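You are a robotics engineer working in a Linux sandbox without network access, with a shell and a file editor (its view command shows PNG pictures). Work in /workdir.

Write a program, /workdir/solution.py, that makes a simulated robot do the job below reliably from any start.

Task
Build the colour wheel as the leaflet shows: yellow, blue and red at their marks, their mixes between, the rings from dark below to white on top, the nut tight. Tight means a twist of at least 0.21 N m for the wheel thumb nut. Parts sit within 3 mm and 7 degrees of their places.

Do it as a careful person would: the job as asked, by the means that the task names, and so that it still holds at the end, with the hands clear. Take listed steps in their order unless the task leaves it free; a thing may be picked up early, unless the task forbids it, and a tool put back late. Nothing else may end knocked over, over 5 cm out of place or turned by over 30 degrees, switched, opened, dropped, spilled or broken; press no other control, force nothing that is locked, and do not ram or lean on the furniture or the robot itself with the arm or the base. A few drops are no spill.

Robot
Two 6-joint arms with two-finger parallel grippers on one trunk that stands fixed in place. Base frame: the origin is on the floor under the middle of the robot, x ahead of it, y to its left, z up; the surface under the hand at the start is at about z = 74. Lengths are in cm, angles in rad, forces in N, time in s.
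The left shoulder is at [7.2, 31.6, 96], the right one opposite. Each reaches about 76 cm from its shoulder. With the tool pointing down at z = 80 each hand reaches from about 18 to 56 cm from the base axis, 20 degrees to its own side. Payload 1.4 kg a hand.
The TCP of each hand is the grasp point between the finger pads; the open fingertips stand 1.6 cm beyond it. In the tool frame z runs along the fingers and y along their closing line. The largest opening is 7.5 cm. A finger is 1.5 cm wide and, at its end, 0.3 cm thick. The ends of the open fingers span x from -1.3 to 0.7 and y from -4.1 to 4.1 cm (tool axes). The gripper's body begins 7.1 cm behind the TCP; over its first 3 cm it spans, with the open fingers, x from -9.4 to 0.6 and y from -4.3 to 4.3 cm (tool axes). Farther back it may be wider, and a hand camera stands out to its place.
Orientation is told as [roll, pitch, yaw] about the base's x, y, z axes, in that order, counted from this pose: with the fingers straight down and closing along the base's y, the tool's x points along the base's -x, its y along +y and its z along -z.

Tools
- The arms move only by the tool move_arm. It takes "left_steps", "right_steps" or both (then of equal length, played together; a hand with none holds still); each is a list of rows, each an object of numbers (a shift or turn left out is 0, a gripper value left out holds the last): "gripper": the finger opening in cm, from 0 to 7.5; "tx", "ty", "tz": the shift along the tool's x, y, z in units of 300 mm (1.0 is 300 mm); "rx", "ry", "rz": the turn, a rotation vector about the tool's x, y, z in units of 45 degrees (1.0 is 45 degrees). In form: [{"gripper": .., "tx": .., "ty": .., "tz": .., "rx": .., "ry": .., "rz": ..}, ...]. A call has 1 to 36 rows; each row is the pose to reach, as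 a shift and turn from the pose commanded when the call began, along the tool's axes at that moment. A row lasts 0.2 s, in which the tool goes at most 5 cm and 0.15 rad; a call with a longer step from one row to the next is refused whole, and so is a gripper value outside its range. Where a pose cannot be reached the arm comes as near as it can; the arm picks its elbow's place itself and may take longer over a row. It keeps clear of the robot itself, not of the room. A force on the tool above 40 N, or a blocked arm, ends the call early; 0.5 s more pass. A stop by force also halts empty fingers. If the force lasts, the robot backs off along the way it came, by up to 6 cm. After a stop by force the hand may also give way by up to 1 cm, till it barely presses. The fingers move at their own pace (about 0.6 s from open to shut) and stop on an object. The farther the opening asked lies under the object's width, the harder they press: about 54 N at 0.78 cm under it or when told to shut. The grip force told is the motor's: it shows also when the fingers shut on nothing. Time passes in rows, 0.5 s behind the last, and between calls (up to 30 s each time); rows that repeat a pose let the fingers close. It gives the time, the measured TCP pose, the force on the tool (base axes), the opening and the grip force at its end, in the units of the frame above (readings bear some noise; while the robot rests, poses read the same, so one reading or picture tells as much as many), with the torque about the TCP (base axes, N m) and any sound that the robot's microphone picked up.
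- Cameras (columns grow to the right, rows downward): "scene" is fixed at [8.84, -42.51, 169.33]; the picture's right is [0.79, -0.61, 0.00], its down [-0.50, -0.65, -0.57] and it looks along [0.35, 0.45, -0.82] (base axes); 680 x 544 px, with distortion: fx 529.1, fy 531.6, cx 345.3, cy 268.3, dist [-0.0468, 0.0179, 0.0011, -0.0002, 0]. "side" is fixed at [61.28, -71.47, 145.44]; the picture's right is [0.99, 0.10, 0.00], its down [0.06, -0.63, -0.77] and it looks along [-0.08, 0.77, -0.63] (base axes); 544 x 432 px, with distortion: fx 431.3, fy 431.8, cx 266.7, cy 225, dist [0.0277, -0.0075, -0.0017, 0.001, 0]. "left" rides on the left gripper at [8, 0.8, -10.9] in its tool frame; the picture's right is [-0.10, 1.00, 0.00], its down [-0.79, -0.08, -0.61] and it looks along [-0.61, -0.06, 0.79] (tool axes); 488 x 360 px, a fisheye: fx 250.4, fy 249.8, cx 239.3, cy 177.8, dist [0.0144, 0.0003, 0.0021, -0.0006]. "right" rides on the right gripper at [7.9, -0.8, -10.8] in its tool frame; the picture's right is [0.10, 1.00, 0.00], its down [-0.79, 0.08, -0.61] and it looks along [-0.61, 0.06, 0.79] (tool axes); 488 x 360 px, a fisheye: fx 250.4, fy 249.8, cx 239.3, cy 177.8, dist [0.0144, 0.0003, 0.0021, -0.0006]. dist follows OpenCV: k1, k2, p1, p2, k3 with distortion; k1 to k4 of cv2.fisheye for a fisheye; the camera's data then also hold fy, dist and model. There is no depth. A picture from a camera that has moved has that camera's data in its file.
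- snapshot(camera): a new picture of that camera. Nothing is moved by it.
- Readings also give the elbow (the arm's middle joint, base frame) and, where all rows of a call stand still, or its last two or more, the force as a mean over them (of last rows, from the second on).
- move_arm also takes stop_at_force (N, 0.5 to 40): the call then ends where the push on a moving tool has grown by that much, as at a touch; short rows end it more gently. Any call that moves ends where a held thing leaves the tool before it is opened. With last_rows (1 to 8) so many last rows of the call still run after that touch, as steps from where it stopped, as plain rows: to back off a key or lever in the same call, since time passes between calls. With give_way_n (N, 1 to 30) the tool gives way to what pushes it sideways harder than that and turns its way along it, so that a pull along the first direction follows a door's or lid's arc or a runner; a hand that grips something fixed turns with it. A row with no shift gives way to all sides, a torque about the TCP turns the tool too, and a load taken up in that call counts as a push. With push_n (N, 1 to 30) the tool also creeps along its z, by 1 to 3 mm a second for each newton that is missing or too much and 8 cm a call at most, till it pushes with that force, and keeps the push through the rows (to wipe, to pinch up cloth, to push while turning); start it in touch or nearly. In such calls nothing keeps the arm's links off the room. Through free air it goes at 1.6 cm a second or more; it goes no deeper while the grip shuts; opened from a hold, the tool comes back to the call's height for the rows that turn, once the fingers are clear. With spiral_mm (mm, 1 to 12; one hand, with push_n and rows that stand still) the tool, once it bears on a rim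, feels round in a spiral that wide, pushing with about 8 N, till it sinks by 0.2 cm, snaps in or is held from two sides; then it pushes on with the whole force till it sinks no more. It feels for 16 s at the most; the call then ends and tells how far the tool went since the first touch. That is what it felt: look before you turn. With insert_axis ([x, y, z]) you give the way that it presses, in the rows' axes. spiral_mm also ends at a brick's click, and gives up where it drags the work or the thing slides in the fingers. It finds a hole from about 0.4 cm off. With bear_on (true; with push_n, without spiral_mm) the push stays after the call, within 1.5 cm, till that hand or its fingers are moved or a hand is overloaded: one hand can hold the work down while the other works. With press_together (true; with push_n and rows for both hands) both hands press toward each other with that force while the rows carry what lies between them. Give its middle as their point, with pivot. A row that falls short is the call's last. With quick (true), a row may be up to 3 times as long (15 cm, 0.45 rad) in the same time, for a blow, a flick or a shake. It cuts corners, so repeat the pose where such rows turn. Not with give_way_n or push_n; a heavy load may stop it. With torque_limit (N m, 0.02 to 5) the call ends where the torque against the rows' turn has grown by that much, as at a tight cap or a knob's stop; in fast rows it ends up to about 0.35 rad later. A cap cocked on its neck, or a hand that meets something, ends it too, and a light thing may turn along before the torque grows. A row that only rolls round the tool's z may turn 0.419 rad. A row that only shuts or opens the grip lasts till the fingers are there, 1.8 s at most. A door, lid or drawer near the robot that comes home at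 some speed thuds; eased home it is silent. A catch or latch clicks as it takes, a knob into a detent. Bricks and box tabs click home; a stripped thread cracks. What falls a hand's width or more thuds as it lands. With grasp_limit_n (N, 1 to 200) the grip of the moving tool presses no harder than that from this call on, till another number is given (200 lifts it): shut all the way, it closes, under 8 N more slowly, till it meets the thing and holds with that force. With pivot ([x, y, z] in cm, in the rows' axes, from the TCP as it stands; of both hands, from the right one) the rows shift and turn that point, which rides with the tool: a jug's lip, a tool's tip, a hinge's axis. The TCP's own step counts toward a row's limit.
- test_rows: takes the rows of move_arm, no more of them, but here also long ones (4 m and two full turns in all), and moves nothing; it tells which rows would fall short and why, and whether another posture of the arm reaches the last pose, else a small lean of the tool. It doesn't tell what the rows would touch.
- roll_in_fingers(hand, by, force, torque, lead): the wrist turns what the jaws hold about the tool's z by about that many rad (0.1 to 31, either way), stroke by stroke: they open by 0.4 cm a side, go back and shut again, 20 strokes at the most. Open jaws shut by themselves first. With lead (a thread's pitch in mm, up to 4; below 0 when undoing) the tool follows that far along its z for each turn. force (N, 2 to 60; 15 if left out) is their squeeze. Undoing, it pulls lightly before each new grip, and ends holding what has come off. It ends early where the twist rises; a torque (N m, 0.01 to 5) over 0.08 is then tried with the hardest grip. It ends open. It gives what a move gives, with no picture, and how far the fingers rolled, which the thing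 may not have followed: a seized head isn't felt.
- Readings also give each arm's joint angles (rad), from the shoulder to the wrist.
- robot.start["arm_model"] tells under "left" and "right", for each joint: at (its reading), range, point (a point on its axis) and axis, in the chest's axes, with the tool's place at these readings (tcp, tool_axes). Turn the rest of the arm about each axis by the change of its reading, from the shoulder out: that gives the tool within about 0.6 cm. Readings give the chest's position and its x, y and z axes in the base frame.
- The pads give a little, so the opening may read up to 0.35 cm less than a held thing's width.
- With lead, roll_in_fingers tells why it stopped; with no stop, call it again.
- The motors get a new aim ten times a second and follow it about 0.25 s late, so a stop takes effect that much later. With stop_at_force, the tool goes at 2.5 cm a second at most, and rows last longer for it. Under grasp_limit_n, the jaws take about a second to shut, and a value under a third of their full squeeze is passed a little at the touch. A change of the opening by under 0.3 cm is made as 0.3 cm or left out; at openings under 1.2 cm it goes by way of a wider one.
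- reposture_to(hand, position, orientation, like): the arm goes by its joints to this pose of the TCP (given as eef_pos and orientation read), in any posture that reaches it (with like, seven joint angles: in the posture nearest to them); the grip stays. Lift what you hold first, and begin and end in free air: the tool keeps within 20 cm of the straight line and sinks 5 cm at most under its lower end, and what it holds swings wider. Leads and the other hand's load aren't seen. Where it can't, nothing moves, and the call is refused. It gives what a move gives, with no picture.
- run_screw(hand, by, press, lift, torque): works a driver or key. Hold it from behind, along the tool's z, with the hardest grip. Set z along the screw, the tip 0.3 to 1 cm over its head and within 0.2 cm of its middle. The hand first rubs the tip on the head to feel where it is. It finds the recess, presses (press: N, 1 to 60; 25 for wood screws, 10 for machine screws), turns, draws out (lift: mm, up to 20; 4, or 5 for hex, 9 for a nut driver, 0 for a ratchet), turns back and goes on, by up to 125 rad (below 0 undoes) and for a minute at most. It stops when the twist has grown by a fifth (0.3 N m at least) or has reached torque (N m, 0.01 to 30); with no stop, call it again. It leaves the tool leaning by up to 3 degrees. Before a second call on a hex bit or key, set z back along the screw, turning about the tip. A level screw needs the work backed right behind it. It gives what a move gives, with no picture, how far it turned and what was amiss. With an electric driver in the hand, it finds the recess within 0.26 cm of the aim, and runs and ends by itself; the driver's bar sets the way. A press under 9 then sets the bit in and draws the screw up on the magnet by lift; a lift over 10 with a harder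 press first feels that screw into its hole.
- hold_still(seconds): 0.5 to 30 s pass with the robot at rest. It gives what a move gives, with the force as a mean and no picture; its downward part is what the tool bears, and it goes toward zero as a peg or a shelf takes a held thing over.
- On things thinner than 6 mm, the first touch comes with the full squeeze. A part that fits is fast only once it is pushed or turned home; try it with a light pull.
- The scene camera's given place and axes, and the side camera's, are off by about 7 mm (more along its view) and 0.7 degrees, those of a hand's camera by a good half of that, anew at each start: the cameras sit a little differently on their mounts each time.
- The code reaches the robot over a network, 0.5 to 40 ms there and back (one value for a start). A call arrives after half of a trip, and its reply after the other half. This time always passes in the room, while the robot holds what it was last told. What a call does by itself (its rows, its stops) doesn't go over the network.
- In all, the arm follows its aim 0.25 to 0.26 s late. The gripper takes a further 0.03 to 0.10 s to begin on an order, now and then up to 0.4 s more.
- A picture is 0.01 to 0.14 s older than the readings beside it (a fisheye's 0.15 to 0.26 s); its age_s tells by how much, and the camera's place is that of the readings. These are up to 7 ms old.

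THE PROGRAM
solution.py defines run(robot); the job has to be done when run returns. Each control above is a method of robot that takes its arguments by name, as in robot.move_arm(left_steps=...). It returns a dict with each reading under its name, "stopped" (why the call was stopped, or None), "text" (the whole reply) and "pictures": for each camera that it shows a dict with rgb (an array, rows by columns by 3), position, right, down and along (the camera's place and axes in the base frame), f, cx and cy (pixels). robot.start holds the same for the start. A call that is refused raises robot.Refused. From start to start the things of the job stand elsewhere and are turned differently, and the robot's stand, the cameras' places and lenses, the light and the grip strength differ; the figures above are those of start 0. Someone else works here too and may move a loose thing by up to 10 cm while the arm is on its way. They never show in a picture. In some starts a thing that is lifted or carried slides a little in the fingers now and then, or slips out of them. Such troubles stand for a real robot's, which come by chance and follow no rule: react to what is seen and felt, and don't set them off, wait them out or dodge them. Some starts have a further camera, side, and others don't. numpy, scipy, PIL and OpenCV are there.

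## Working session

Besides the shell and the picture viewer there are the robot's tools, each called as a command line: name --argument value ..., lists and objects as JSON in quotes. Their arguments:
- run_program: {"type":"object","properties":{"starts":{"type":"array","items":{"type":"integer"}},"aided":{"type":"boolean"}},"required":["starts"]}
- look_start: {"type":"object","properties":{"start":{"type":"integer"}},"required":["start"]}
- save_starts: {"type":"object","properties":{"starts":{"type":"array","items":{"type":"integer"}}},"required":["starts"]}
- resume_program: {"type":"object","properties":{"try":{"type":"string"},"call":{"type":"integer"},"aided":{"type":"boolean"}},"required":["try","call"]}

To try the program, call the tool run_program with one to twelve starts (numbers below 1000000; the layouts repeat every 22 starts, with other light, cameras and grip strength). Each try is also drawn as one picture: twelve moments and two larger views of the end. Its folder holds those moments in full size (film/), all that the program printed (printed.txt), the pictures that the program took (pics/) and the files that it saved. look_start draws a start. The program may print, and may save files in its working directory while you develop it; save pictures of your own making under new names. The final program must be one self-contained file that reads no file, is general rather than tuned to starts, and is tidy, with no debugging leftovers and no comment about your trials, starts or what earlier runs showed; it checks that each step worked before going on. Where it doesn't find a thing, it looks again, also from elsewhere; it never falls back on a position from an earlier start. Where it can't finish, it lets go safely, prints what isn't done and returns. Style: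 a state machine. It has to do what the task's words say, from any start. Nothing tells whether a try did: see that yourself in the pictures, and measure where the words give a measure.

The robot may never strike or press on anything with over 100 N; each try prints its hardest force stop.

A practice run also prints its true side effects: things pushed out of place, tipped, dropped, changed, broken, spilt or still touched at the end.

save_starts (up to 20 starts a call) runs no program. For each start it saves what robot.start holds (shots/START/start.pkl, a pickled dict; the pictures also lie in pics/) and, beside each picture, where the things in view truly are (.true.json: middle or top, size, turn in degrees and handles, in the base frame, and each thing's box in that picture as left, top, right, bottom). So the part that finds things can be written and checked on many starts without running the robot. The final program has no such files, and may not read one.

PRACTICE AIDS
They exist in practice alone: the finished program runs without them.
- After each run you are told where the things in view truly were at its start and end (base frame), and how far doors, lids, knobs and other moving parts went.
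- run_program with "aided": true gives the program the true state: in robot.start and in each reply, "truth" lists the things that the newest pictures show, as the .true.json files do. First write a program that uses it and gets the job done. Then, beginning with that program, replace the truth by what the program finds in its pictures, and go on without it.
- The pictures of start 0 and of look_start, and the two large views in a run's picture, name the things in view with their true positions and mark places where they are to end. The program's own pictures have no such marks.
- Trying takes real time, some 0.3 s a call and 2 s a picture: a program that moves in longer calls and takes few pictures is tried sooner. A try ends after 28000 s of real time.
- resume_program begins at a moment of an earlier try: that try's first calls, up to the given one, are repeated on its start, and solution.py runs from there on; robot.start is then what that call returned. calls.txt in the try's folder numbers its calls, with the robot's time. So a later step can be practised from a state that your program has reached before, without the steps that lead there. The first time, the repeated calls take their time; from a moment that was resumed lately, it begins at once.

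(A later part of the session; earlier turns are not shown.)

```bash
cd /workdir; cat src/p2_shapes.py
```

```text
# ---------------------------------------------------------------------------- shapes

# Colours against the wheel's white: hue and its tolerance (degrees), ranges of saturation and of value.
COLOURS = {
    'yellow': (53, 7, 0.50, 1.1, 0.2, 2.0), 'lime': (74, 12, 0.40, 1.1, 0.14, 2.0),
    'green': (133, 25, 0.33, 1.1, 0.08, 2.0), 'teal': (184, 18, 0.30, 1.1, 0.10, 2.0),
    'blue': (221, 10, 0.35, 1.1, 0.10, 2.0), 'indigo': (242, 11, 0.25, 1.1, 0.08, 2.0),
    'violet': (275, 17, 0.30, 1.1, 0.08, 2.0), 'magenta': (327, 15, 0.35, 1.1, 0.12, 2.0),
    'red': (357.5, 7.5, 0.42, 1.1, 0.12, 2.0), 'vermilion': (11.5, 7, 0.50, 1.1, 0.16, 2.0),
    'orange': (26, 7, 0.56, 1.1, 0.25, 2.0), 'amber': (41, 7, 0.56, 1.1, 0.25, 2.0),
    'black': (0, 999, -0.2, 0.36, 0.01, 0.45), 'umber': (23, 10, 0.24, 0.72, 0.08, 0.70),
    'ochre': (36, 8, 0.47, 0.95, 0.22, 2.0), 'sand': (39, 10, 0.20, 0.60, 0.25, 2.0),
    'white': (0, 999, -0.2, 0.25, 0.30, 2.0), 'nut': (46, 16, 0.16, 1.1, 0.12, 2.0),
    'glint': (0, 999, -0.2, 0.40, 1.05, 3.0), 'peg': (30, 20, 0.22, 1.1, 0.15, 2.0),
    'board': (0, 999, -0.2, 0.17, 0.30, 2.0),
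}


def likeness(hsv, colour):
    """How well pixels match a colour, from 0 to 1."""
    hue, tolerance, pale, strong, dark, bright = colour
    off = ((hsv[..., 0] - hue + 180) % 360 - 180) / tolerance
    saturation = np.minimum(hsv[..., 1] - pale, strong - hsv[..., 1]) / 0.12
    value = np.minimum(hsv[..., 2] / dark - 1, 1 - hsv[..., 2] / bright) / 0.25
    return np.clip(saturation + 0.5, 0, 1) * np.clip(value + 0.5, 0, 1) / (1 + off ** 4)


# What an edge looks like: the border of a colour, the same but also a fold within it,
# darker on its left, lighter on its left, a thin printed line.
BORDER, FOLD, DARK, LIGHT, LINE = range(5)
EDGE = np.dtype([('point', float, 3), ('along', float, 3), ('left', float, 3), ('right', float, 3),
                 ('kind', int), ('colour', float, 6)])


def edge(a, b, count, kind, left=UP, right=-UP, colour='white'):
    """Samples along an edge, with the normals of the faces to its left and right."""
    a, b = np.asarray(a, float), np.asarray(b, float)
    samples = np.zeros(count, EDGE)
    share = (np.arange(count) + 1) / (count + 1) if count > 1 else np.array([0.3])
    samples['point'], samples['along'] = a + share[:, None] * (b - a), unit(b - a)
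    samples['left'], samples['right'], samples['kind'], samples['colour'] = left, right, kind, COLOURS[colour]
    return samples


def loop(corners, z, spacing, kind, up=1, colour='white'):
    """Samples round an outline drawn anticlockwise on a face that looks up or down."""
    corners = np.c_[corners, np.full(len(corners), z)][::up]
    return np.concatenate([edge(a, b, max(1, round(norm(b - a) / spacing)), kind, UP * up, -UP * up, colour)
                           for a, b in zip(corners, np.roll(corners, -1, 0))])


def circle(radius, count):
    angles = np.arange(count) * 2 * math.pi / count
    return np.c_[np.cos(angles), np.sin(angles)] * radius * (1 + (math.pi / count) ** 2 / 2.4)


def oblong(x, half_x, half_y):
    return np.array([[x - half_x, -half_y], [x + half_x, -half_y], [x + half_x, half_y], [x - half_x, half_y]])


def extrude(outline, low, high):
    return np.array([[x, y, z] for z in (low, high) for x, y in outline])


def planes(points):
    equations = ConvexHull(points).equations
    return equations[np.unique(equations.round(4), axis=0, return_index=True)[1]]


class Shape:
    """Edge samples, and the convex solids that can hide them."""

    def __init__(self, edges, solids=()):
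        self.edges, self.solids = np.concatenate(edges), list(solids)

    def moved(self, T):
        edges = self.edges.copy()
        edges['point'] = apply(T, edges['point'])
        for field in ('along', 'left', 'right'):
            edges[field] = edges[field] @ T[:3, :3].T
        return Shape([edges], [solid @ inv(T) for solid in self.solids])

    def __add__(self, other):
        return Shape([self.edges, other.edges], self.solids + other.solids)

    def hidden(self, eye):
        rays, hidden = self.edges['point'] - eye, np.zeros(len(self.edges), bool)
        for solid in self.solids:
            rate = rays @ solid[:, :3].T + 1e-9
            crossing = -(solid[:, :3] @ eye + solid[:, 3] + 0.02) / rate
            hidden |= np.where(rate < 0, crossing, 0).max(1) < np.where(rate > 0, crossing, 1).min(1).clip(None, 1)
        return hidden

    def seen(self, eye):
        """The samples in sight, each running with the face that shows on its left."""
        edges = self.edges[~self.hidden(eye)]
        sight = unit(eye - edges['point'])
        left, right = (sight * edges['left']).sum(1), (sight * edges['right']).sum(1)
        folded = (left > 0) & (right > 0)
        edges['along'][left <= 0] *= -1
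        edges['kind'][(edges['kind'] == FOLD) & ~folded] = BORDER
        flat = (edges['left'] * edges['right']).sum(1) < -0.99
        return edges[np.where(flat, left > 0.1, np.where(folded, (edges['kind'] == FOLD) &
                                                         (np.minimum(left, right) > 0.12), (left > 0) | (right > 0)))]


def prism(outline, low, high, spacing, colour, kind=FOLD, top=True):
    edges, corners = [], np.c_[outline, np.zeros(len(outline))]
    normals = unit(np.cross(np.roll(corners, -1, 0) - corners, UP))
    for i, (a, b) in enumerate(zip(corners, np.roll(corners, -1, 0))):
        count = max(1, round(norm(b - a) / spacing))
        if top:
            edges.append(edge(a + UP * high, b + UP * high, count, kind, UP, normals[i], colour))
        edges.append(edge(b + UP * low, a + UP * low, count, kind, -UP, normals[i], colour))
        edges.append(edge(a + UP * low, a + UP * high, max(2, round((high - low) / spacing)),
                          kind if len(outline) == 4 else BORDER, normals[i - 1], normals[i], colour))
    return Shape(edges, [planes(extrude(outline, low, high))])


TABLE_Z, BOARD_Z, DISC_Z = 74.0, 75.2, 76.9
BOARD_HALF = np.array([16.0, 43.2])
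TABLE_HALF = 61.0       # from the middle of the board to the table's ends; there is a wall at the left one
LEAFLET = oblong(28.5, 7.5, 22.5)   # where it stands, in the board's axes
DISC_RADIUS, INNER_RADIUS, PEG_RADIUS, PEG_HEIGHT, POST_HEIGHT = 13.0, 6.23, 8.25, 1.35, 9.5
HUES = ['yellow', 'lime', 'green', 'teal', 'blue', 'indigo',
        'violet', 'magenta', 'red', 'vermilion', 'orange', 'amber']
RINGS = ['black', 'umber', 'ochre', 'sand', 'white']
LEAFLET_ORDER = ['red', 'blue', 'yellow', 'orange', 'violet', 'green',
                 'indigo', 'teal', 'lime', 'amber', 'vermilion', 'magenta'] + RINGS + ['nut']
WEDGE = math.tan(15 * DEG)


class Part:
    """A block, a ring or the nut: its shape about its middle, its seat on the wheel, and where it is."""

    def __init__(self, name, colour=None):
        self.name, self.colour, self.round = name, COLOURS[colour or name], name not in HUES
        if self.round:
            self.width, self.height = (3.16, 1.4) if name == 'nut' else (4.4, 1.6)
            outline, hole = circle(self.width / 2, 24), circle(0.45 if name == 'nut' else 0.55, 12)
            self.seat = shift(UP * (1.6 * (RINGS + ['nut']).index(name) + self.height / 2))
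        else:
            index = HUES.index(name)
            self.width, self.height = (5.3, 3.9, 4.6, 3.9)[index % 4], 1.8
            half, inner = self.width / 2, INNER_RADIUS * WEDGE - 0.092
            outer = inner + self.width * WEDGE
            outline = np.array([[-half, -inner], [half, -outer], [half, outer], [-half, inner]])
            hole = oblong(2.0 - half, 0.86, 0.46)
            self.seat = turn(UP * -30 * DEG * index) @ shift([INNER_RADIUS + half, 0, 0.9])
        top = self.height / 2
        self.corners, self.hole = extrude(outline, -top, top), hole.mean(0)
        self.body = prism(outline, -top + 0.3 * (name == 'nut'), top, 0.5, colour or name)    # the nut has a collar
        self.shape = self.body + Shape([loop(hole, top, 0.3, DARK), loop(hole, -top, 0.3, DARK, -1)])
        self.T = None
        self.fitted = False


def wheel_shape():
    """The bare base about the middle of its face, the yellow mark along x."""
    post = planes(extrude(circle(0.45, 8), 0, POST_HEIGHT))
    shape = Shape([loop(circle(DISC_RADIUS, 120), 0, 1, LIGHT)], [post])
    for index, name in enumerate(HUES):
        near, far = INNER_RADIUS, INNER_RADIUS + Part(name).width
        edges = [edge([near, -near * WEDGE, 0], [near, near * WEDGE, 0], 5, LINE),
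                 edge([far, -far * WEDGE, 0], [far, far * WEDGE, 0], 9, LINE),
                 edge([near, near * WEDGE, 0], [near + 3.9, (near + 3.9) * WEDGE, 0], 5, LINE)]
        if index % 4 == 0:
            edges.append(loop([[11.7, -1.8], [12.7, -1.55], [12.7, 1.55], [11.7, 1.8]], 0, 0.5, BORDER, colour=name))
        peg = prism(oblong(PEG_RADIUS, 0.8, 0.4), 0, 1.2, 0.5, 'peg', BORDER, top=False)
        shape += (Shape(edges) + peg).moved(turn(UP * -30 * DEG * index))
    return shape


# One finger in tool axes, y counted outward from the pad: its outline as the hand camera sees it, and its bulk.
FINGER = np.array([[-3.98, 0.11, -2.55], [-0.42, 0, 1.62], [0.87, 0.07, 1.62], [0.86, 0.66, -1.47], [0.9, 2.09, -5.03]])
FINGER_TIP = np.array([[0.87, 0, 1.62], [0.87, 0.15, 1.62], [-0.42, 0, 1.62], [-0.42, 0.15, 1.62],
                       [0.86, 0.66, -1.5], [0.86, 0, -1.5], [-3.1, 0.1, -1.5], [-3.1, 0.66, -1.5]])
FINGER_ROOT = np.r_[FINGER_TIP[4:], [[0.9, 2.2, -5], [0.9, 2.6, -7], [0.9, 0.2, -7], [-7, 0.2, -5.8], [-7, 2.6, -7]]]
PALM = np.array([[x, y, z] for x, z in ((0.95, -6.2), (0.95, -10), (-3, -13)) for y in np.linspace(-6, 6, 7)])
MOUNT_AXES = np.array([[-0.0975, -0.787, -0.6095], [0.9952, -0.077, -0.0597], [0, -0.6122, 0.7907]])


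def finger_points(points, side, opening):
    return (points + [0, opening / 2, 0]) * [1, side, 1]


def finger_shape(opening):
    edges = []
    for side in (1, -1):
        corners = finger_points(FINGER, side, opening)
        for i, count in enumerate((10, 2, 6, 10)):
            a, b = corners[i:i + 2][::-side]
            edges.append(edge(a, b, count, DARK, EX, -EX))
    return Shape(edges)


def nominal_mount(hand):
    side = SIDE[hand]
    u, _, vt = np.linalg.svd(np.diag([1, side, 1]) @ MOUNT_AXES @ np.diag([side, 1, 1]))
    return pose(u @ vt, [8.02, 0.785 * side, -10.95])


# ---------------------------------------------------------------------------- fitting shapes to pictures

Fit = namedtuple('Fit', 'T support count')
RANDOM = np.random.default_rng(0)


def outward(view, T, edges):
    """Pixels of edge samples, and steps to their right that are as long as the samples look."""
    points = apply(T, edges['point'])
    uv = view.project(points)
    return uv, (view.project(points + 0.02 * edges['along'] @ T[:3, :3].T) - uv)[:, ::-1] * [-1, 1]


def find_edges(view, T, edges, reach):
    """For each sample the best matching edge within reach pixels: its place, normal and weight."""
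    uv, normal = outward(view, T, edges)
    normal = unit(normal)
    steps = np.arange(-math.ceil(reach) - 3, math.ceil(reach) + 3.1, 0.5)
    line = uv[:, None] + steps[:, None] * normal[:, None]
    aside = normal[:, None, ::-1] * [-1, 1]
    light = (sample(view.light, line - aside) + sample(view.light, line) + sample(view.light, line + aside)) / 3
    rgb = light ** (1 / GAMMA)
    like = likeness(cv2.cvtColor(rgb, cv2.COLOR_RGB2HSV), edges['colour'].T[..., None])
    grey, blind = rgb.mean(2), sample(view.blind, line) > 0

    def at(profile, k):
        return profile[:, 6 + k:len(steps) - 6 + k]

    brightness = at(grey, -2) + at(grey, 2) + 0.1
    change = at(rgb, -2) - at(rgb, 2)
    contrast = norm(at(light, -2) - at(light, 2), axis=2)
    ridge = 3 * (np.minimum(at(grey, -5), at(grey, 5)) / 2 + (at(grey, -5) + at(grey, 5)) / 4 - at(grey, 0))
    plain = np.ptp(at(rgb, 0), axis=2) < 0.35 * at(rgb, 0).max(2)
    gate = np.choose(edges['kind'][:, None], [
        at(like, -4) * (1 - 0.6 * at(like, 4)), at(like, -4) * at(like, 4),
        change.sum(2) < 0, at(rgb, -2).min(2) > at(rgb, 2).min(2), plain])
    strength = np.where(edges['kind'][:, None] == LINE, ridge, contrast)
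    peak = np.zeros(strength.shape, bool)
    peak[:, 1:-1] = (strength[:, 1:-1] >= strength[:, 2:]) & (strength[:, 1:-1] > strength[:, :-2])
    relative = np.where(edges['kind'][:, None] == LINE, ridge, norm(change, axis=2)) / brightness
    quality = np.clip(relative - 0.04, 0, 0.3) * gate * (peak & ~at(blind, -3) & ~at(blind, 3))
    rows = np.arange(len(edges))
    best = (quality * np.exp(-(at(steps[None], 0) / reach) ** 2)).argmax(1).clip(1, strength.shape[1] - 2)
    before, top, after = (strength[rows, best + k] for k in (-1, 0, 1))
    fine = np.clip((before - after) / (2 * (before - 2 * top + after) - 1e-9), -0.5, 0.5)
    distance = steps[6 + best] + fine / 2
    in_sight = ~blind[:, len(steps) // 2]
    return uv + normal * distance[:, None], normal, np.clip(quality[rows, best] / 0.1, 0, 1) * in_sight, in_sight


def refine(view, shape, T, spread, prior=None, reaches=(4, 3, 2, 2)):
    """The pose near T that puts the shape's edges on the picture's, weighed against a prior pose."""
    prior = T if prior is None else prior
    stiffness = 1 / np.square(spread)
    for reach in reaches:
        edges = shape.seen(apply(inv(T), view.eye))
        if len(edges) < 4:
            return Fit(T, 0.0, 0)
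        target, normal, weight, in_sight = find_edges(view, T, edges, reach)
        for _ in range(3):
            points = apply(T, edges['point'])
            uv = view.project(points)
            error = ((target - uv) * normal).sum(1)
            slope = np.stack([((view.project(points + 0.01 * e) - uv) * normal).sum(1) for e in np.eye(3)], 1) / 0.01
            J = np.c_[slope, np.cross(points - T[:3, 3], slope)]
            w = weight / (1 + (error / (0.35 * reach)) ** 2) ** 2
            T = nudge(T, np.linalg.solve(J.T @ (J * w[:, None]) + np.diag(stiffness),
                                         J.T @ (w * error) - stiffness * offset(T, prior)))
    agreed = weight / (1 + error ** 4)
    length = norm(outward(view, T, edges)[1], axis=1)
    counted = (in_sight & ((edges['kind'] != FOLD) | (agreed > 0.5))) * length / length.mean()
    return Fit(T, agreed @ counted / max(counted.sum(), 8), int((agreed > 0.3).sum()))


def search(view, shape, field, T, spread, polarity, pivot=None, blur=(0.5, 0.4, 0.3, 0.2), tries=200):
    """Random search about T for a pose whose edges follow a field; polarity tells by kind which side is high."""
    edges = shape.edges[np.isin(shape.edges['kind'], list(polarity)) & ~shape.hidden(apply(inv(T), view.eye))
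                        if len(shape.solids) > 1 else np.isin(shape.edges['kind'], list(polarity))]
    edges = edges[::1 + len(edges) // 160]
    pivot = T[:3, 3] if pivot is None else pivot
    sense = np.array([polarity[kind] for kind in edges['kind']])
    flat = (edges['left'] * edges['right']).sum(1) < -0.99
    layers = np.dstack([field, view.blind]).astype(np.float32)
    pixels_per_cm = view.focal[0] / norm(T[:3, 3] - view.eye)
    mean, covariance = np.zeros(6), np.diag(np.square(spread))
    for index, width in enumerate(blur):
        steps = RANDOM.multivariate_normal(mean, covariance, tries * (3 if index == 0 else 1), method='cholesky')
        steps[0] = mean
        turns = Rotation.from_rotvec(steps[:, 3:]).as_matrix()
        axes = view.T[:3, :3].T @ turns @ T[:3, :3]
        origins = (pivot + turns @ (T[:3, 3] - pivot) + steps[:, :3] - view.eye) @ view.T[:3, :3]
        points, along, left, right = (edges[name] @ axes.transpose(0, 2, 1)
                                      for name in ('point', 'along', 'left', 'right'))
        points = points + origins[:, None]
        facing = ((points * left).sum(2) < 0) * 1.0 - ((points * right).sum(2) < 0) * ~flat
        uv = view.lens(points)
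        along = view.lens(points + 0.02 * along) - uv
        length = abs(facing) * norm(along, axis=2) / (0.02 * pixels_per_cm)
        normal = unit(along)[..., ::-1] * [-1, 1] * facing[..., None] * max(1.0, width * pixels_per_cm)
        inside, outside = sample(layers, uv - normal), sample(layers, uv + normal)
        clear = np.clip(1 - 2 * (inside[..., 1] + outside[..., 1]), 0, 1)
        value = np.clip((inside[..., 0] - outside[..., 0]) * sense, -1, 1) * clear + 0.3 * (1 - clear)
        score = (value * length).sum(1) / (length.sum(1) + 1) - 0.01 * np.square(steps / spread).sum(1)
        elite = steps[np.argsort(-score)[:max(14, tries // 16)]]
        mean, covariance = elite[:7].mean(0), 1.3 * np.cov(elite.T) + np.diag(np.square(spread)) / 200
    R = rot(elite[0, 3:])
    return pose(R @ T[:3, :3], pivot + R @ (T[:3, 3] - pivot) + elite[0, :3]), score.max()
```

```bash
cd /workdir; cat src/p3_find.py; cat dev/shim.py; cat dev/c43.py; cat dev/sub.py
```

```text
def spread(sideways, vertical, tilt, yaw):
    return np.array([sideways, sideways, vertical, tilt * DEG, tilt * DEG, yaw * DEG])


def track_wheel(view, shape, T, doubt):
    """The wheel near T; doubt is how far off that may be, in cm."""
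    best = refine(view, shape, T, spread(1, 1, 3, 3) * max(doubt, 0.5), reaches=(6, 4, 3, 2, 2))
    whiteness = np.log(view.hsv[..., 2] * (1 - view.hsv[..., 1]) + 0.05) / 0.3
    for _ in range(3 if doubt > 0.5 or best.support < 0.6 else 0):
        guess = search(view, shape, whiteness, T, spread(1, 1, 3.5, 3.5) * max(doubt, 0.4) * 0.7,
                       {LIGHT: 1, BORDER: -1, FOLD: -1}, view.eye, (0.7, 0.55, 0.4, 0.3, 0.2, 0.15), 400)[0]
        best = max(best, refine(view, shape, guess, spread(1, 1, 3, 3) * max(doubt, 0.5), T), key=lambda f: f.support)
        if best.support > 0.7:
            break
    # The pegs look the same after every twelfth of a turn; only marks, printed lines and blocks tell these apart.
    fits = {k: refine(view, shape, best.T @ turn(UP * k * 30 * DEG), spread(0.5, 0.5, 1.5, 1.5), reaches=(3, 2))
            for k in range(-2, 3)}
    return fits[max(fits, key=lambda k: fits[k].support + 0.05 * (k == 0))]


def track_part(view, part, starts, doubt, rounds=(0.5, 0.4, 0.3, 0.2)):
    """The part near the best of several poses, each of which may be off by doubt."""
    field = likeness(view.hsv, part.colour)
    if part.name in ('white', 'nut', 'sand'):
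        field *= np.clip(view.hsv[..., 2], 0, 1.2) ** (3 if part.name == 'white' else 0.5) * 1.3
    guesses = [(*search(view, part.shape, field, T, doubt, {BORDER: 1, FOLD: 1, DARK: -1}, blur=rounds), T)
               for T in starts]
    guesses.sort(key=lambda guess: -guess[1])
    reach = np.clip(0.25 * view.focal[0] / norm(starts[0][:3, 3] - view.eye), 2, 5)
    pairs = [(guess, T) for guess, _, T in guesses[:5]] + [(starts[0], starts[0])]
    return max((refine(view, part.shape, guess, doubt, T, (reach, reach * 0.7, 2, 2)) for guess, T in pairs),
               key=lambda fit: fit.support)


def floor_under(points, board, wheel, margin=0.0):
    on_board = (abs(apply(inv(board), points)[:, :2]) < BOARD_HALF + margin).all(1)
    on_wheel = norm(points[:, :2] - wheel[:2, 3], axis=1) < DISC_RADIUS + margin
    return np.where(on_wheel, DISC_Z, np.where(on_board, BOARD_Z, TABLE_Z))


def open_table(points):
    """Which of these points, in the board's axes, lie over the table and not where the leaflet stands."""
    x, y = points[..., 0], abs(points[..., 1])
    return (y < TABLE_HALF) & ((x < LEAFLET[:, 0].min() + 1) | (y > LEAFLET[:, 1].max()))


def resting_poses(part, T, board, wheel):
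    """How the part can lie at about the place and heading of T: flat, or tipped over an edge."""
    flat, poses = level(T, 0), []
    outline = apply(flat, part.body.edges['point'])
    for margin in (0, -0.8, 0.8):
        *slope, z = linprog([0, 0, 1], -np.c_[outline[:, :2] - T[:2, 3], np.ones(len(outline))],
                            -floor_under(outline, board, wheel, margin), bounds=(None, None)).x
        rest = nudge(flat, np.array([0, 0, z + part.height / 2, slope[1], -slope[0], 0]))
        if all(norm(rest - other) > 0.25 for other in poses):
            poses.append(rest)
    return poses


def headings(part, T):
    return [T @ turn(UP * k * 45 * DEG) for k in range(1 if part.round else 8)]


def track_lying(view, part, T, board, wheel, doubt):
    """The part as it rests within about doubt cm of T, turned in any way."""
    starts = [rest for flat in headings(part, level(T, 0)) for rest in resting_poses(part, flat, board, wheel)]
    rough = track_part(view, part, starts, spread(doubt, 0.4, 5, 18))
    fit = track_part(view, part, resting_poses(part, rough.T, board, wheel), spread(0.3, 0.3, 1.5, 4), (0.3, 0.2))
    return fit if fit.support > rough.support - 0.1 else rough


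def upended(T):
    return tilt_of(T) > 50 * DEG


def track_upended(view, part, T, board, wheel):
    """The part near the place of T as it stands on one of its sides or leans steeply.

    Its two faces look alike: its top is taken to be the one that faces most nearly as the top did in T.
    """
    floor, starts = floor_under(T[None, :3, 3], board, wheel)[0], []
    for side, tilt, yaw in product((0,) if part.round else (0, 105, 180, 255), (90, 45), range(0, 360, 45)):
        R = rot(UP * yaw * DEG) @ rot(EY * tilt * DEG) @ rot(UP * -side * DEG)
        starts.append(pose(R, [T[0, 3], T[1, 3], floor - (part.corners @ R.T)[:, 2].min()]))
    fit = track_part(view, part, starts, spread(1.2, 0.4, 8, 18))
    return fit._replace(T=fit.T @ turn(EX * math.pi)) if upended(fit.T) and fit.T[:3, 2] @ T[:3, 2] < 0 else fit


class TopView:
    """A picture laid out on a level grid over the table."""
    STEP = 0.4

    def __init__(self, view, z):
        x, y = np.meshgrid(np.arange(16, 82, self.STEP), np.arange(-72, 80, self.STEP), indexing='ij')
        self.points = np.stack([x, y, np.full_like(x, z)], -1)
        uv = view.project(self.points)
        self.hsv = cv2.cvtColor(sample(view.light, uv) ** (1 / GAMMA), cv2.COLOR_RGB2HSV)
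        self.clear = (sample(view.blind, uv) == 0).astype(np.float32)

    def mean(self, field, inside, size):
        """The mean of a field over a region, given as a test of x and y, laid about every grid point."""
        steps = np.arange(-round(size / self.STEP), round(size / self.STEP) + 1) * self.STEP
        kernel = inside(*np.meshgrid(steps, steps, indexing='ij')).astype(np.float32)
        return cv2.filter2D((field * self.clear).astype(np.float32), -1, kernel / kernel.sum(),
                            borderType=cv2.BORDER_CONSTANT)

    def band(self, field, inner, outer):
        return self.mean(field, lambda x, y: (np.hypot(x, y) >= inner) & (np.hypot(x, y) <= outer), outer)

    def peaks(self, score, count, floor, apart):
        score, found = score.copy(), []
        while len(found) < count and score.max() > floor:
            found.append(self.points[np.unravel_index(score.argmax(), score.shape)])
            score[norm(self.points - found[-1], axis=2) < apart] = floor
        return found


def white_of(view, wheel):
    """The colour of the wheel's face in this picture, if enough of it shows."""
    uv = view.project(apply(wheel, np.c_[np.r_[circle(4.5, 24), circle(11.9, 36)], np.zeros(60)]))
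    colours = sample(view.rgb, uv)[sample(view.blind, uv) == 0].astype(float)
    if len(colours) < 16:
        return None
    return np.median(colours[colours.min(1) >= np.median(colours.min(1))], 0)


def find_wheel(view, shape, fitted):
    """The wheel anywhere on the table: a white disc, turned so that its three marks and its blocks match."""
    top = TopView(view, DISC_Z)
    white = top.hsv[..., 2] * (1 - top.hsv[..., 1])
    score = (top.band(white, 2.5, 6) + top.band(white, 11, 12.8)) / 2 - top.band(white, 13.5, 17)
    patches = [(name, 12.2, 0) for name in ('yellow', 'blue', 'red')]
    patches += [(part.name, 9.5, part.height) for part in fitted if not part.round]
    for name, _, _ in patches[3:]:
        score += np.minimum(top.band(likeness(top.hsv, COLOURS[name]), 5.5, 11), 0.05) * 2
    fields = {name: likeness(view.hsv, COLOURS[name]) for name, _, _ in patches}
    best, yaws = Fit(None, 0.0, 0), np.arange(0, 360, 2) * DEG
    for centre in top.peaks(score, 8, 0.0, 8):
        match = 0
        for name, radius, height in patches:
            angles = yaws[:, None] + (np.linspace(-6, 6, 5) - 30 * HUES.index(name)) * DEG
            spots = centre + np.stack([radius * np.cos(angles), radius * np.sin(angles), height + 0 * angles], -1)
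            match = match + sample(fields[name], view.project(spots)).mean(1)
        guess = upright(centre, yaws[np.argmax(match)])
        fit = refine(view, shape, guess, spread(1, 1, 0.8, 5), reaches=(4, 3, 3, 2, 2))
        if fit.support < 0.5 and match.max() > 0.3 * len(patches):
            for reach in (14, 8):
                fit = refine(view, shape, fit.T, spread(2, 1, 1.5, 8), guess, (reach, reach, reach / 2, 3, 2, 2))
        best = max(best, fit, key=lambda fit: fit.support)
        if best.support > 0.5:
            break
    return best


def find_board(view, wheel):
    """The grey board under the wheel: the pose of the middle of its top."""
    top = TopView(view, BOARD_Z)
    grey = likeness(top.hsv, COLOURS['board']) - 0.5

    def inside(x, y, margin=0.0):
        return (abs(x) < BOARD_HALF[0] + margin) & (abs(y) < BOARD_HALF[1] + margin)

    score = (top.mean(grey, lambda x, y: inside(x, y) & ~inside(x, y, -3), 44)
             - top.mean(grey, lambda x, y: inside(x, y, 3) & ~inside(x, y), 47))
    score -= 0.03 * norm(top.points - wheel[:3, 3], axis=2)
    shape = Shape([loop(oblong(0, *BOARD_HALF), 0, 1.5, BORDER, colour='board')])
    fit = refine(view, shape, shift(top.peaks(score, 1, -9, 1)[0]), spread(1, 0.3, 0.3, 2), reaches=(5, 4, 3, 2))
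    return level(fit.T, BOARD_Z)


def face_colour(view, part, T):
    """Hue, saturation and value of the part's upper face."""
    lift = part.height / 2 * np.sign(apply(inv(T), view.eye)[2])
    spots = np.c_[part.corners[:, :2] * 0.72, np.full(len(part.corners), lift)]
    rgb = np.median(sample(view.light, view.project(apply(T, spots))), 0) ** (1 / GAMMA)
    return cv2.cvtColor(rgb[None, None].astype(np.float32), cv2.COLOR_RGB2HSV)[0, 0]


def candidates(view, top, part, board, wheel, thorough):
    """Fits of the part at the places where its colour stands out, each with a score."""
    like = likeness(top.hsv, part.colour)
    if part.name == 'white':
        like *= np.clip(top.hsv[..., 2], 0, 1.2) ** 3
    score = top.band(like, 0.7, part.width * 0.4) - 0.8 * top.band(like, part.width * 0.8, part.width * 0.8 + 1)
    if part.round:
        shade = np.log(top.hsv[..., 2] + 0.05)
        score += 0.7 * np.clip(top.band(shade, 0.8, 1.3) - top.band(shade, 0, 0.45), 0, 0.6) * top.band(like, 0.7, 1.5)
    found = []
    for spot in top.peaks(score, 3, max(0.2, 0.55 * score.max()), 3.5):
        z = floor_under(spot + np.c_[circle(2, 8), np.zeros(8)], board, wheel).mean() + part.height / 2
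        place = view.eye + (spot - view.eye) * (z + part.height / 2 - view.eye[2]) / (spot[2] - view.eye[2])
        fit = track_lying(view, part, shift(place), board, wheel, 0.8)
        if thorough and fit.support < 0.4:
            fit = max(fit, track_upended(view, part, fit.T, board, wheel), key=lambda fit: fit.support)
        if sample(view.blind, view.project(apply(fit.T, part.corners))).mean() < 0.4:
            found.append((fit.support * likeness(face_colour(view, part, fit.T), part.colour), fit.T))
    return found


def find_parts(view, parts, board, wheel):
    """Poses by name of those of the parts that the picture shows; no two get the same thing.

    The first part is also looked for as it would stand on a side.
    """
    top = TopView(view, BOARD_Z + 1.3)
    top.clear *= open_table(apply(inv(board), top.points))
    things, scores = [], {}
    for row, part in enumerate(parts):
        looks = [part, Part('nut', 'glint')] if part.name == 'nut' else [part]
        for score, T in (found for look in looks for found in candidates(view, top, look, board, wheel, row == 0)):
            column = next((i for i, p in enumerate(things) if norm(p - T[:3, 3]) < 3.0), len(things))
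            things += [T[:3, 3]] * (column == len(things))
            if score > scores.get((row, column), (0.3,))[0]:
                scores[row, column] = score, T
    table = np.zeros((len(parts), len(things)))
    for key, (score, _) in scores.items():
        table[key] = score
    return {parts[row].name: scores[row, column][1] for row, column in zip(*linear_sum_assignment(-table))
            if (row, column) in scores}


# ======== development shim ========
import pickle, time, traceback, os
np.set_printoptions(precision=2, suppress=True, linewidth=200)
_LOG = open('log.txt', 'w'); _REC = []; _N = dict(calls=0, pics=0, t=0.0); _U = np.array([1, 1, 1, DEG, DEG, DEG]); _CMD = []; _STATES = {}
def log(*a, force=False):
    if force or not DEV.get('quiet') or 'REPLY' in str(a[0]) or 'Trace' in str(a[0]): print(*a, file=_LOG, flush=True)
class _Robot:
    def __init__(s, r): s.r = r; s.start = r.start; s.Refused = r.Refused
    def __getattr__(s, name):
        f = getattr(s.r, name)
        def g(**k):
            try: rep = f(**k)
            except s.Refused as e:
                log('  REFUSED', name, e); raise
            _N['calls'] += 1
            if name == 'snapshot':
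                _N['pics'] += 1; p = dict(rep['pictures'][k['camera']]); _N['last'] = len(_PICS); _PICS.append((_N['calls'], k['camera'], p))
            else:
                _N['t'] = rep.get('t', _N['t'])
                extra = [l for l in rep['text'].split('\n') if l.strip() and not any(l.startswith(p) for p in ('t:', 'left_', 'right_', 'chest', 'left joints allow', 'right joints allow', 'stops so far', 'stopped in'))]
                if name == 'reposture_to': log('  RESYNC', k['hand'])
                if rep['stopped'] or extra: log('  REPLY', name, rep['stopped'], extra)
            return rep
        return g
_PICS = []
def _wrapfit(name):
    f = globals()[name]
    def g(view, what, T, *a, **k):
        if _N.get('inner'): return f(view, what, T, *a, **k)
        _N['inner'] = 1
        try: fit = f(view, what, T, *a, **k)
        finally: _N['inner'] = 0
        nm = what.name if name != 'track_wheel' else 'wheel'
        if name == 'track_part': T = T[0]
        if name == 'track_lying': a = (('lying', a[2]),)
        if name == 'track_upended': a = ('upended',)
        _REC.append(dict(i=len(_REC), pic=_N['last'], cam=view.T.copy(), name=nm, prior=T, T=fit.T, sup=fit.support, blind=np.packbits(view.blind > 0),
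                         fitted=[p.name for p in _JOB.parts if p.fitted], args=a, kw=k, white=getattr(_JOB.arm, 'white', None)))
        log(f'   #{len(_REC)-1} {nm} {fit.support:.2f}/{fit.count}', offset(fit.T, T) / _U, f'tilt{tilt_of(fit.T)/DEG:.0f}' if name in ('track_lying', 'track_upended') else '')
        return fit
    globals()[name] = g
_wrapfit('track_part'); _wrapfit('track_wheel'); _wrapfit('track_lying'); _wrapfit('track_upended')
_fp = find_parts
def find_parts(*a):
    _N['inner'] = 1
    try: r = _fp(*a)
    finally: _N['inner'] = 0
    log('   found', {k: T[:2, 3].round().tolist() for k, T in r.items()})
    return r
_pd = plan_drag
def plan_drag(arms, relief, part):
    r = _pd(arms, relief, part)
    log('   DRAG', part.T[:3, 3], f'tilt{tilt_of(part.T)/DEG:.0f}', 'plan', _JOB.plan and round(_JOB.plan.cost, 1), r and (r[0].hand, f'lean{tilt_of(r[1])/DEG:.0f}', f'roll{r[0].solve(r[1])[0][5]/DEG:.0f}', f'room{r[0].solve(r[1])[1]:.1f}', r[2]))
    return r
_follow = Arm.follow
def follow(s, path, *a, **k):
    q0, aim0, lead0 = s.q, s.aim, s.lead.copy()
    try: _follow(s, path, *a, **k)
    finally:
        _CMD.append(dict(hand=s.hand, q0=q0, aim0=aim0, path=np.array(path), aim=s.aim, q=s.q, lead=lead0, force=k.get('force'), call=_N['calls'], reply={k: v for k, v in s.reply.items() if k not in ('pictures', 'text')}))
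        log(f"  c{_N['calls']} {s.hand[0]} n{len(path)} at", s.T[:3, 3], 'miss', offset(s.T, s.pose_at(path[-1])) / _U, *(['F', np.array(k['force'])] if k.get('force') is not None else []), f'op{s.opening:.2f} tw{s.twist:.2f}')
Arm.follow = follow
_grip = Arm.grip
def grip(s, *a, **k):
    _grip(s, *a, **k); log(f"  c{_N['calls']} grip", a, f'op{s.opening:.2f}', s.reply[s.hand + '_finger_force'])
Arm.grip = grip
_ss = Job.sight_seat
def sight_seat(s, seat):
    r = _ss(s, seat)
    if r is not None: log('   MISS', offset(inv(r) @ s.arm.T @ inv(s.hold), np.eye(4)) / _U)
    return r
Job.sight_seat = sight_seat
_ho = Job.height_over
def height_over(s, seat):
    r = _ho(s, seat)
    if _N.get('ho') != _N['calls']: log('   OVER', offset(inv(seat) @ s.arm.T @ inv(s.hold), np.eye(4)) / _U)
    _N['ho'] = _N['calls']; return r
Job.height_over = height_over
def _save():
    for c, cam, p in _PICS:
        if not isinstance(p['rgb'], bytes): p['rgb'] = cv2.imencode('.png', np.asarray(p['rgb']), [cv2.IMWRITE_PNG_COMPRESSION, 1])[1].tobytes()
    pickle.dump(dict(rec=_REC, pics=_PICS, cmd=_CMD, states=_STATES), open('rec.pkl', 'wb'))
def _freeze(job):
    d = {k: v for k, v in job.__dict__.items() if k not in ('obstacles', 'robot', 'arms', 'parts', 'bare_wheel', 'arm', 'part', 'plan')}
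    d['_arms'] = [{k: v for k, v in a.__dict__.items() if k not in ('robot', 'reply')} for a in job.arms]
    d['_parts'] = [{k: v for k, v in p.__dict__.items() if k not in ('body', 'shape', 'seat', 'corners', 'colour', 'width', 'height', 'hole')} for p in job.parts]
    d['_arm'] = job.arm and job.arm.hand; d['_part'] = job.part and job.part.name
    d['_plan'] = job.plan and (job.plan.cost, job.plan.arm.hand, tuple(job.plan.grasp)) + tuple(job.plan[3:])
    return pickle.dumps(d)
def _thaw(job, blob):
    d = pickle.loads(blob); arms = {a.hand: a for a in job.arms}
    for a, x in zip(job.arms, d.pop('_arms')): a.__dict__.update(x); a.astray = x.get('astray', False); a.calibrated = x.get('calibrated', True)
    saved = {x['name']: x for x in d.pop('_parts')}; job.parts = [p for p in job.parts if p.name in saved]
    for p in job.parts: p.__dict__.update(saved[p.name])
    job.arm = arms.get(d.pop('_arm')); job.part = {p.name: p for p in job.parts}.get(d.pop('_part')); pl = d.pop('_plan')
    job.plan = pl and Plan(pl[0], arms[pl[1]], (Grasp(*pl[2]) if len(pl[2]) == 4 else Grasp(pl[2][0], 4, True, 0)), pl[3], pl[4] if isinstance(pl[4], bool) else pl[4] is None); job.lost = False; job.surveys = 2; job.__dict__.update(d)
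    for a in job.arms: a.wall = wall_beside(job.board); a.rest = Arm(job.robot, a.hand).rest
def _wrapstate(name):
    f = getattr(Job, name)
    def g(s):
        _STATES.setdefault(_N['calls'], (name, _freeze(s)))
        extra = ''
        if name == 'pick': extra = f'{s.plan.arm.hand} cost{s.plan.cost:.1f} lean{math.acos(-s.plan.grasp.T[2,2])/DEG:.0f} final{s.plan.grasp.final} op{s.plan.opening:.1f} direct{s.plan.direct} at{s.part.T[:3,3]} tilt{tilt_of(s.part.T)/DEG:.0f}'
        log(f"S {name} {s.part and s.part.name} c{_N['calls']} t{_N['t']:.0f} a{s.attempts}", extra, force=True)
        _N['states'] = _N.get('states', 0) + 1
        if _N['states'] > DEV.get('max_states', 900) or (name == 'inspect' and s.part.name == DEV.get('until')): raise KeyboardInterrupt
        return f(s)
    g.__name__ = name; g.__wrapped__ = f
    setattr(Job, name, g)
DEV = {}
#CONFIG#
for _n in 'begin locate_wheel survey calibrate draw_wheel choose inspect decide drag make_room pick carry set_down regrasp fit_block fit_ring fit_nut take_nut run_nut tighten check review return_wheel recover withdraw'.split():
    if hasattr(Job, _n): _wrapstate(_n)
def run(robot):
    global _JOB
    _JOB = job = Job(_Robot(robot)); state = job.begin
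    if 'resume' in DEV:
        if isinstance(DEV['resume'], list):
            def gap(rc):
                d = pickle.loads(pickle.load(open(f'/workdir/runs/{rc[0]}/rec.pkl', 'rb'))['states'][rc[1]][1])
                return sum(norm(a.q - x['q']) for a, x in zip(job.arms, d['_arms']))
            DEV['resume'] = min(DEV['resume'], key=gap); log('RESUME', DEV['resume'])
        run_, call = DEV['resume']; name, blob = pickle.load(open(f'/workdir/runs/{run_}/rec.pkl', 'rb'))['states'][call]
        _thaw(job, blob); _N['calls'] = DEV.get('call', call); state = getattr(job, DEV.get('state', name))
    if 'call' in DEV:
        for a in job.arms: a.aim, a.astray = None, True; a.read(robot.start)
    if 'setup' in DEV: DEV['setup'](job)
    try:
        job.run(state)
        if 'post' in DEV: DEV['post'](job)
    except KeyboardInterrupt: log('CUT')
    except Exception: log(traceback.format_exc()); print(traceback.format_exc()[-600:])
    finally: log('END', _N); _save()
def _thread(self, seat, hover, entry, mode):
    arm = self.arm
    aimed = self.wheel @ raised(seat, hover) @ self.hold
    self.travel(arm, raised(aimed, 2.5))
    senses, n = arm.senses(aimed), 0
    for tries in range(6):
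        arm.settle(aimed, senses)
        seen = self.sight_seat(seat)
        miss = offset(seen @ shift(UP * hover) @ self.hold, arm.T)
        aimed = nudge(aimed, miss)
        if arm.solve(aimed)[1] < -0.7 or n == 3:
            break
        if norm(miss[:3]) > 0.6 or norm(miss[3:]) > 3 * DEG:
            continue
        n += 1
        hop = RANDOM.normal(0, 0.03 * tries, 3) * [1, 1, 0] + (0, 0.3, 0.5)[mode] * seen[:3, 0]
        lowered = shift(hop) @ raised(aimed, entry - hover)
        arm.settle(lowered, senses)
        for rub in (0, 1.0, 1.6):
            if self.height_over(seen) > entry + 0.12:
                way = unit((seen - self.held())[:3, 3] * [1, 1, 0] + 0.1 * seen[:3, 0])
                arm.slide(shift(rub * way) @ lowered, pace=0.25, force=-2.0 * UP, rest=2)
        if self.height_over(seen) < entry + 0.12:
            return seen
        arm.slide(raised(arm.T, 2))
    return None
def _test(s):
    for k in range(DEV['n']):
        mode = k % 3; log('TRIAL', mode)
        seat = _thread(s, s.part.seat, 2.2, 0.85, mode)
        log('RESULT', mode, seat is not None)
        s.arm.slide(raised(s.arm.T, 3))
        s.travel(s.arm, shift(np.r_[RANDOM.uniform(-6, 2, 1), RANDOM.uniform(-6, 6, 1), 6]) @ s.arm.T)
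    raise KeyboardInterrupt
Job.test = _test
DEV.update(resume=[('038_start17',307),('040_start50',281)], state='test', n=18)
def sub(f,*pairs):
    f='/workdir/'+f;s=open(f).read()
    for a,b in pairs:
        assert s.count(a)==1,(f,a,s.count(a))
        s=s.replace(a,b)
    open(f,'w').write(s)
def between(f,a,b,new):
    f='/workdir/'+f;s=open(f).read();assert s.count(a)==1,(a,s.count(a));i=s.index(a);j=s.index(b,i+1)
    open(f,'w').write(s[:i]+new+s[j:])
```

```bash
cd /workdir; ls runs | tail -30; grep -n "S fit_ring umber" runs/044_start23/log.txt; awk '/S fit_ring umber/{f=1} f{print; n++} n>45{exit}' runs/044_start23/log.txt | cut -c1-200
```

```text
032_start9
033_start16
034_start7
035_start7
036_start9
037_start16
038_start11
038_start13
038_start17
038_start18
038_start19
038_start2
039_start13
040_start14
040_start25
040_start29
040_start5
040_start50
040_start65
041_start5
042_start5
043_start50
044_start12
044_start22
044_start23
044_start26
044_start30
044_start31
044_start37
044_start38
673:S fit_ring umber c439 t1160 a1 
S fit_ring umber c439 t1160 a1 
  c440 l n15 at [44.29  2.23 91.1 ] miss [ 0.02  0.07 -0.6   0.34  0.42  0.01] op4.16 tw0.00
  c441 l n11 at [44.3   2.05 89.2 ] miss [ 0.03 -0.11 -0.    0.19 -0.27  0.04] op4.16 tw0.00
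   #178 umber 0.79/31 [ 0.02  0.01 -0.05  0.19  0.33 -0.08] 
   #179 wheel 0.73/340 [-0.1   0.05  0.02 -0.04 -0.18 -0.23] 
   MISS [ 0.19 -0.05  0.72  0.13  0.4   0.28]
  c443 l n11 at [44.01  2.27 88.5 ] miss [-0.11 -0.03  0.63  0.2   0.35  0.32] op4.16 tw0.00
   OVER [-0.17  0.01  0.03 -0.27  0.55  0.28]
  c444 l n5 at [44.01  2.29 88.41] miss [-0.11 -0.01  0.54  0.4   0.33  0.3 ] F [-0.  -0.  -2.5] op4.16 tw-0.01
   OVER [-0.18  0.02 -0.06 -0.09  0.63  0.26]
  c445 l n7 at [44.46  2.12 86.82] miss [-0.5   0.35 -1.06  1.33  1.19 -0.  ] F [-0.  -0.  -2.5] op4.16 tw0.04
   OVER [ 0.27  0.09 -1.66  0.34  1.82 -0.04]
  c446 l n15 at [44.49  2.03 86.49] miss [ 0.03 -0.09  5.91 -1.1  -1.39 -0.04] op4.16 tw-0.01
  c447 l n1 at [44.45  2.06 86.82] miss [-0.04  0.03  0.33 -0.04 -0.09 -0.07] op4.16 tw0.02
  c448 grip (5.66,) op5.66 0.0
  c449 l n6 at [44.58  2.19 89.38] miss [ 0.22  0.29 -0.56  0.39  0.17  0.25] op5.66 tw0.00
S check umber c449 t1189 a1 
   #180 umber 0.34/18 [-0.1   0.25 -0.63 -0.82  0.21  0.07] 
S choose umber c450 t1189 a1 
S inspect umber c450 t1189 a2 
  c451 l n4 at [43.34  2.75 91.29] miss [-0.04 -0.04 -0.31  0.54  0.16 -0.05] op7.47 tw-0.03
   #181 umber 0.25/13 [-0.22  0.16 -0.48  0.57 -0.68  0.11] 
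   #182 umber 0.36/18 [ 0.25 -0.09 -1.56  0.01  0.01  5.73] tilt0
   #183 umber 0.36/19 [ 0.25 -0.1  -1.57 -0.   -0.    5.51] tilt0
   #184 umber 0.26/16 [-0.31  0.19 -0.47 -0.57 -0.74  1.47] 
   #185 umber 0.18/10 [ -0.69   0.68  -0.24 -98.7   37.14 101.56] tilt87
S choose umber c452 t1192 a2 
S survey umber c452 t1192 a3 
  c453 l n20 at [ 27.96  44.19 100.26] miss [-0.04  0.19  0.26  0.91 -0.3   0.27] op7.47 tw-0.03
   found {'ochre': [52.0, -45.0], 'sand': [44.0, 31.0], 'white': [62.0, 40.0], 'nut': [53.0, -28.0]}
  c455 l n16 at [32.98 14.98 97.43] miss [-0.01 -0.16 -0.53  0.25  0.49 -0.08] op7.47 tw0.05
   found {'umber': [55.0, -9.0], 'ochre': [51.0, -44.0], 'sand': [44.0, 31.0], 'white': [62.0, 40.0]}
S choose umber c456 t1208 a3 
S inspect umber c456 t1208 a4 
  c457 l n16 at [ 27.91  43.98 100.26] miss [-0.09 -0.02  0.26  0.5  -0.16  0.13] op7.47 tw-0.02
  c458 r n21 at [ 49.59 -11.47  92.96] miss [ 0.13  0.05 -0.22 -0.36  0.1   2.07] op7.49 tw0.05
   #186 umber 0.00/0 [  0.04   0.01  -1.27 -41.45  -7.34  -0.87] tilt0
   #187 umber 0.00/0 [  0.05   0.02  -1.27 -41.45  -7.34  -0.88] tilt0
   #188 umber 0.00/0 [ 0.  0.  0.  0.  0. -0.] 
   #189 umber 0.00/0 [  0.08   0.05   0.15  46.56 -17.14 -50.89] tilt90
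S choose umber c459 t1223 a4 
S survey umber c459 t1223 a5 
  c460 r n22 at [ 23.02 -50.91 100.1 ] miss [ 0.02  0.09  0.1  -0.24 -0.12 -0.23] op7.49 tw0.00
  c462 l n15 at [34.28 18.23 97.79] miss [-0.11 -0.11 -0.17  0.13  0.6  -0.19] op7.47 tw-0.01
   found {'umber': [35.0, -60.0], 'ochre': [51.0, -43.0], 'sand': [44.0, 31.0], 'white': [62.0, 40.0], 'nut': [53.0, -27.0]}
S choose umber c463 t1235 a5 
```

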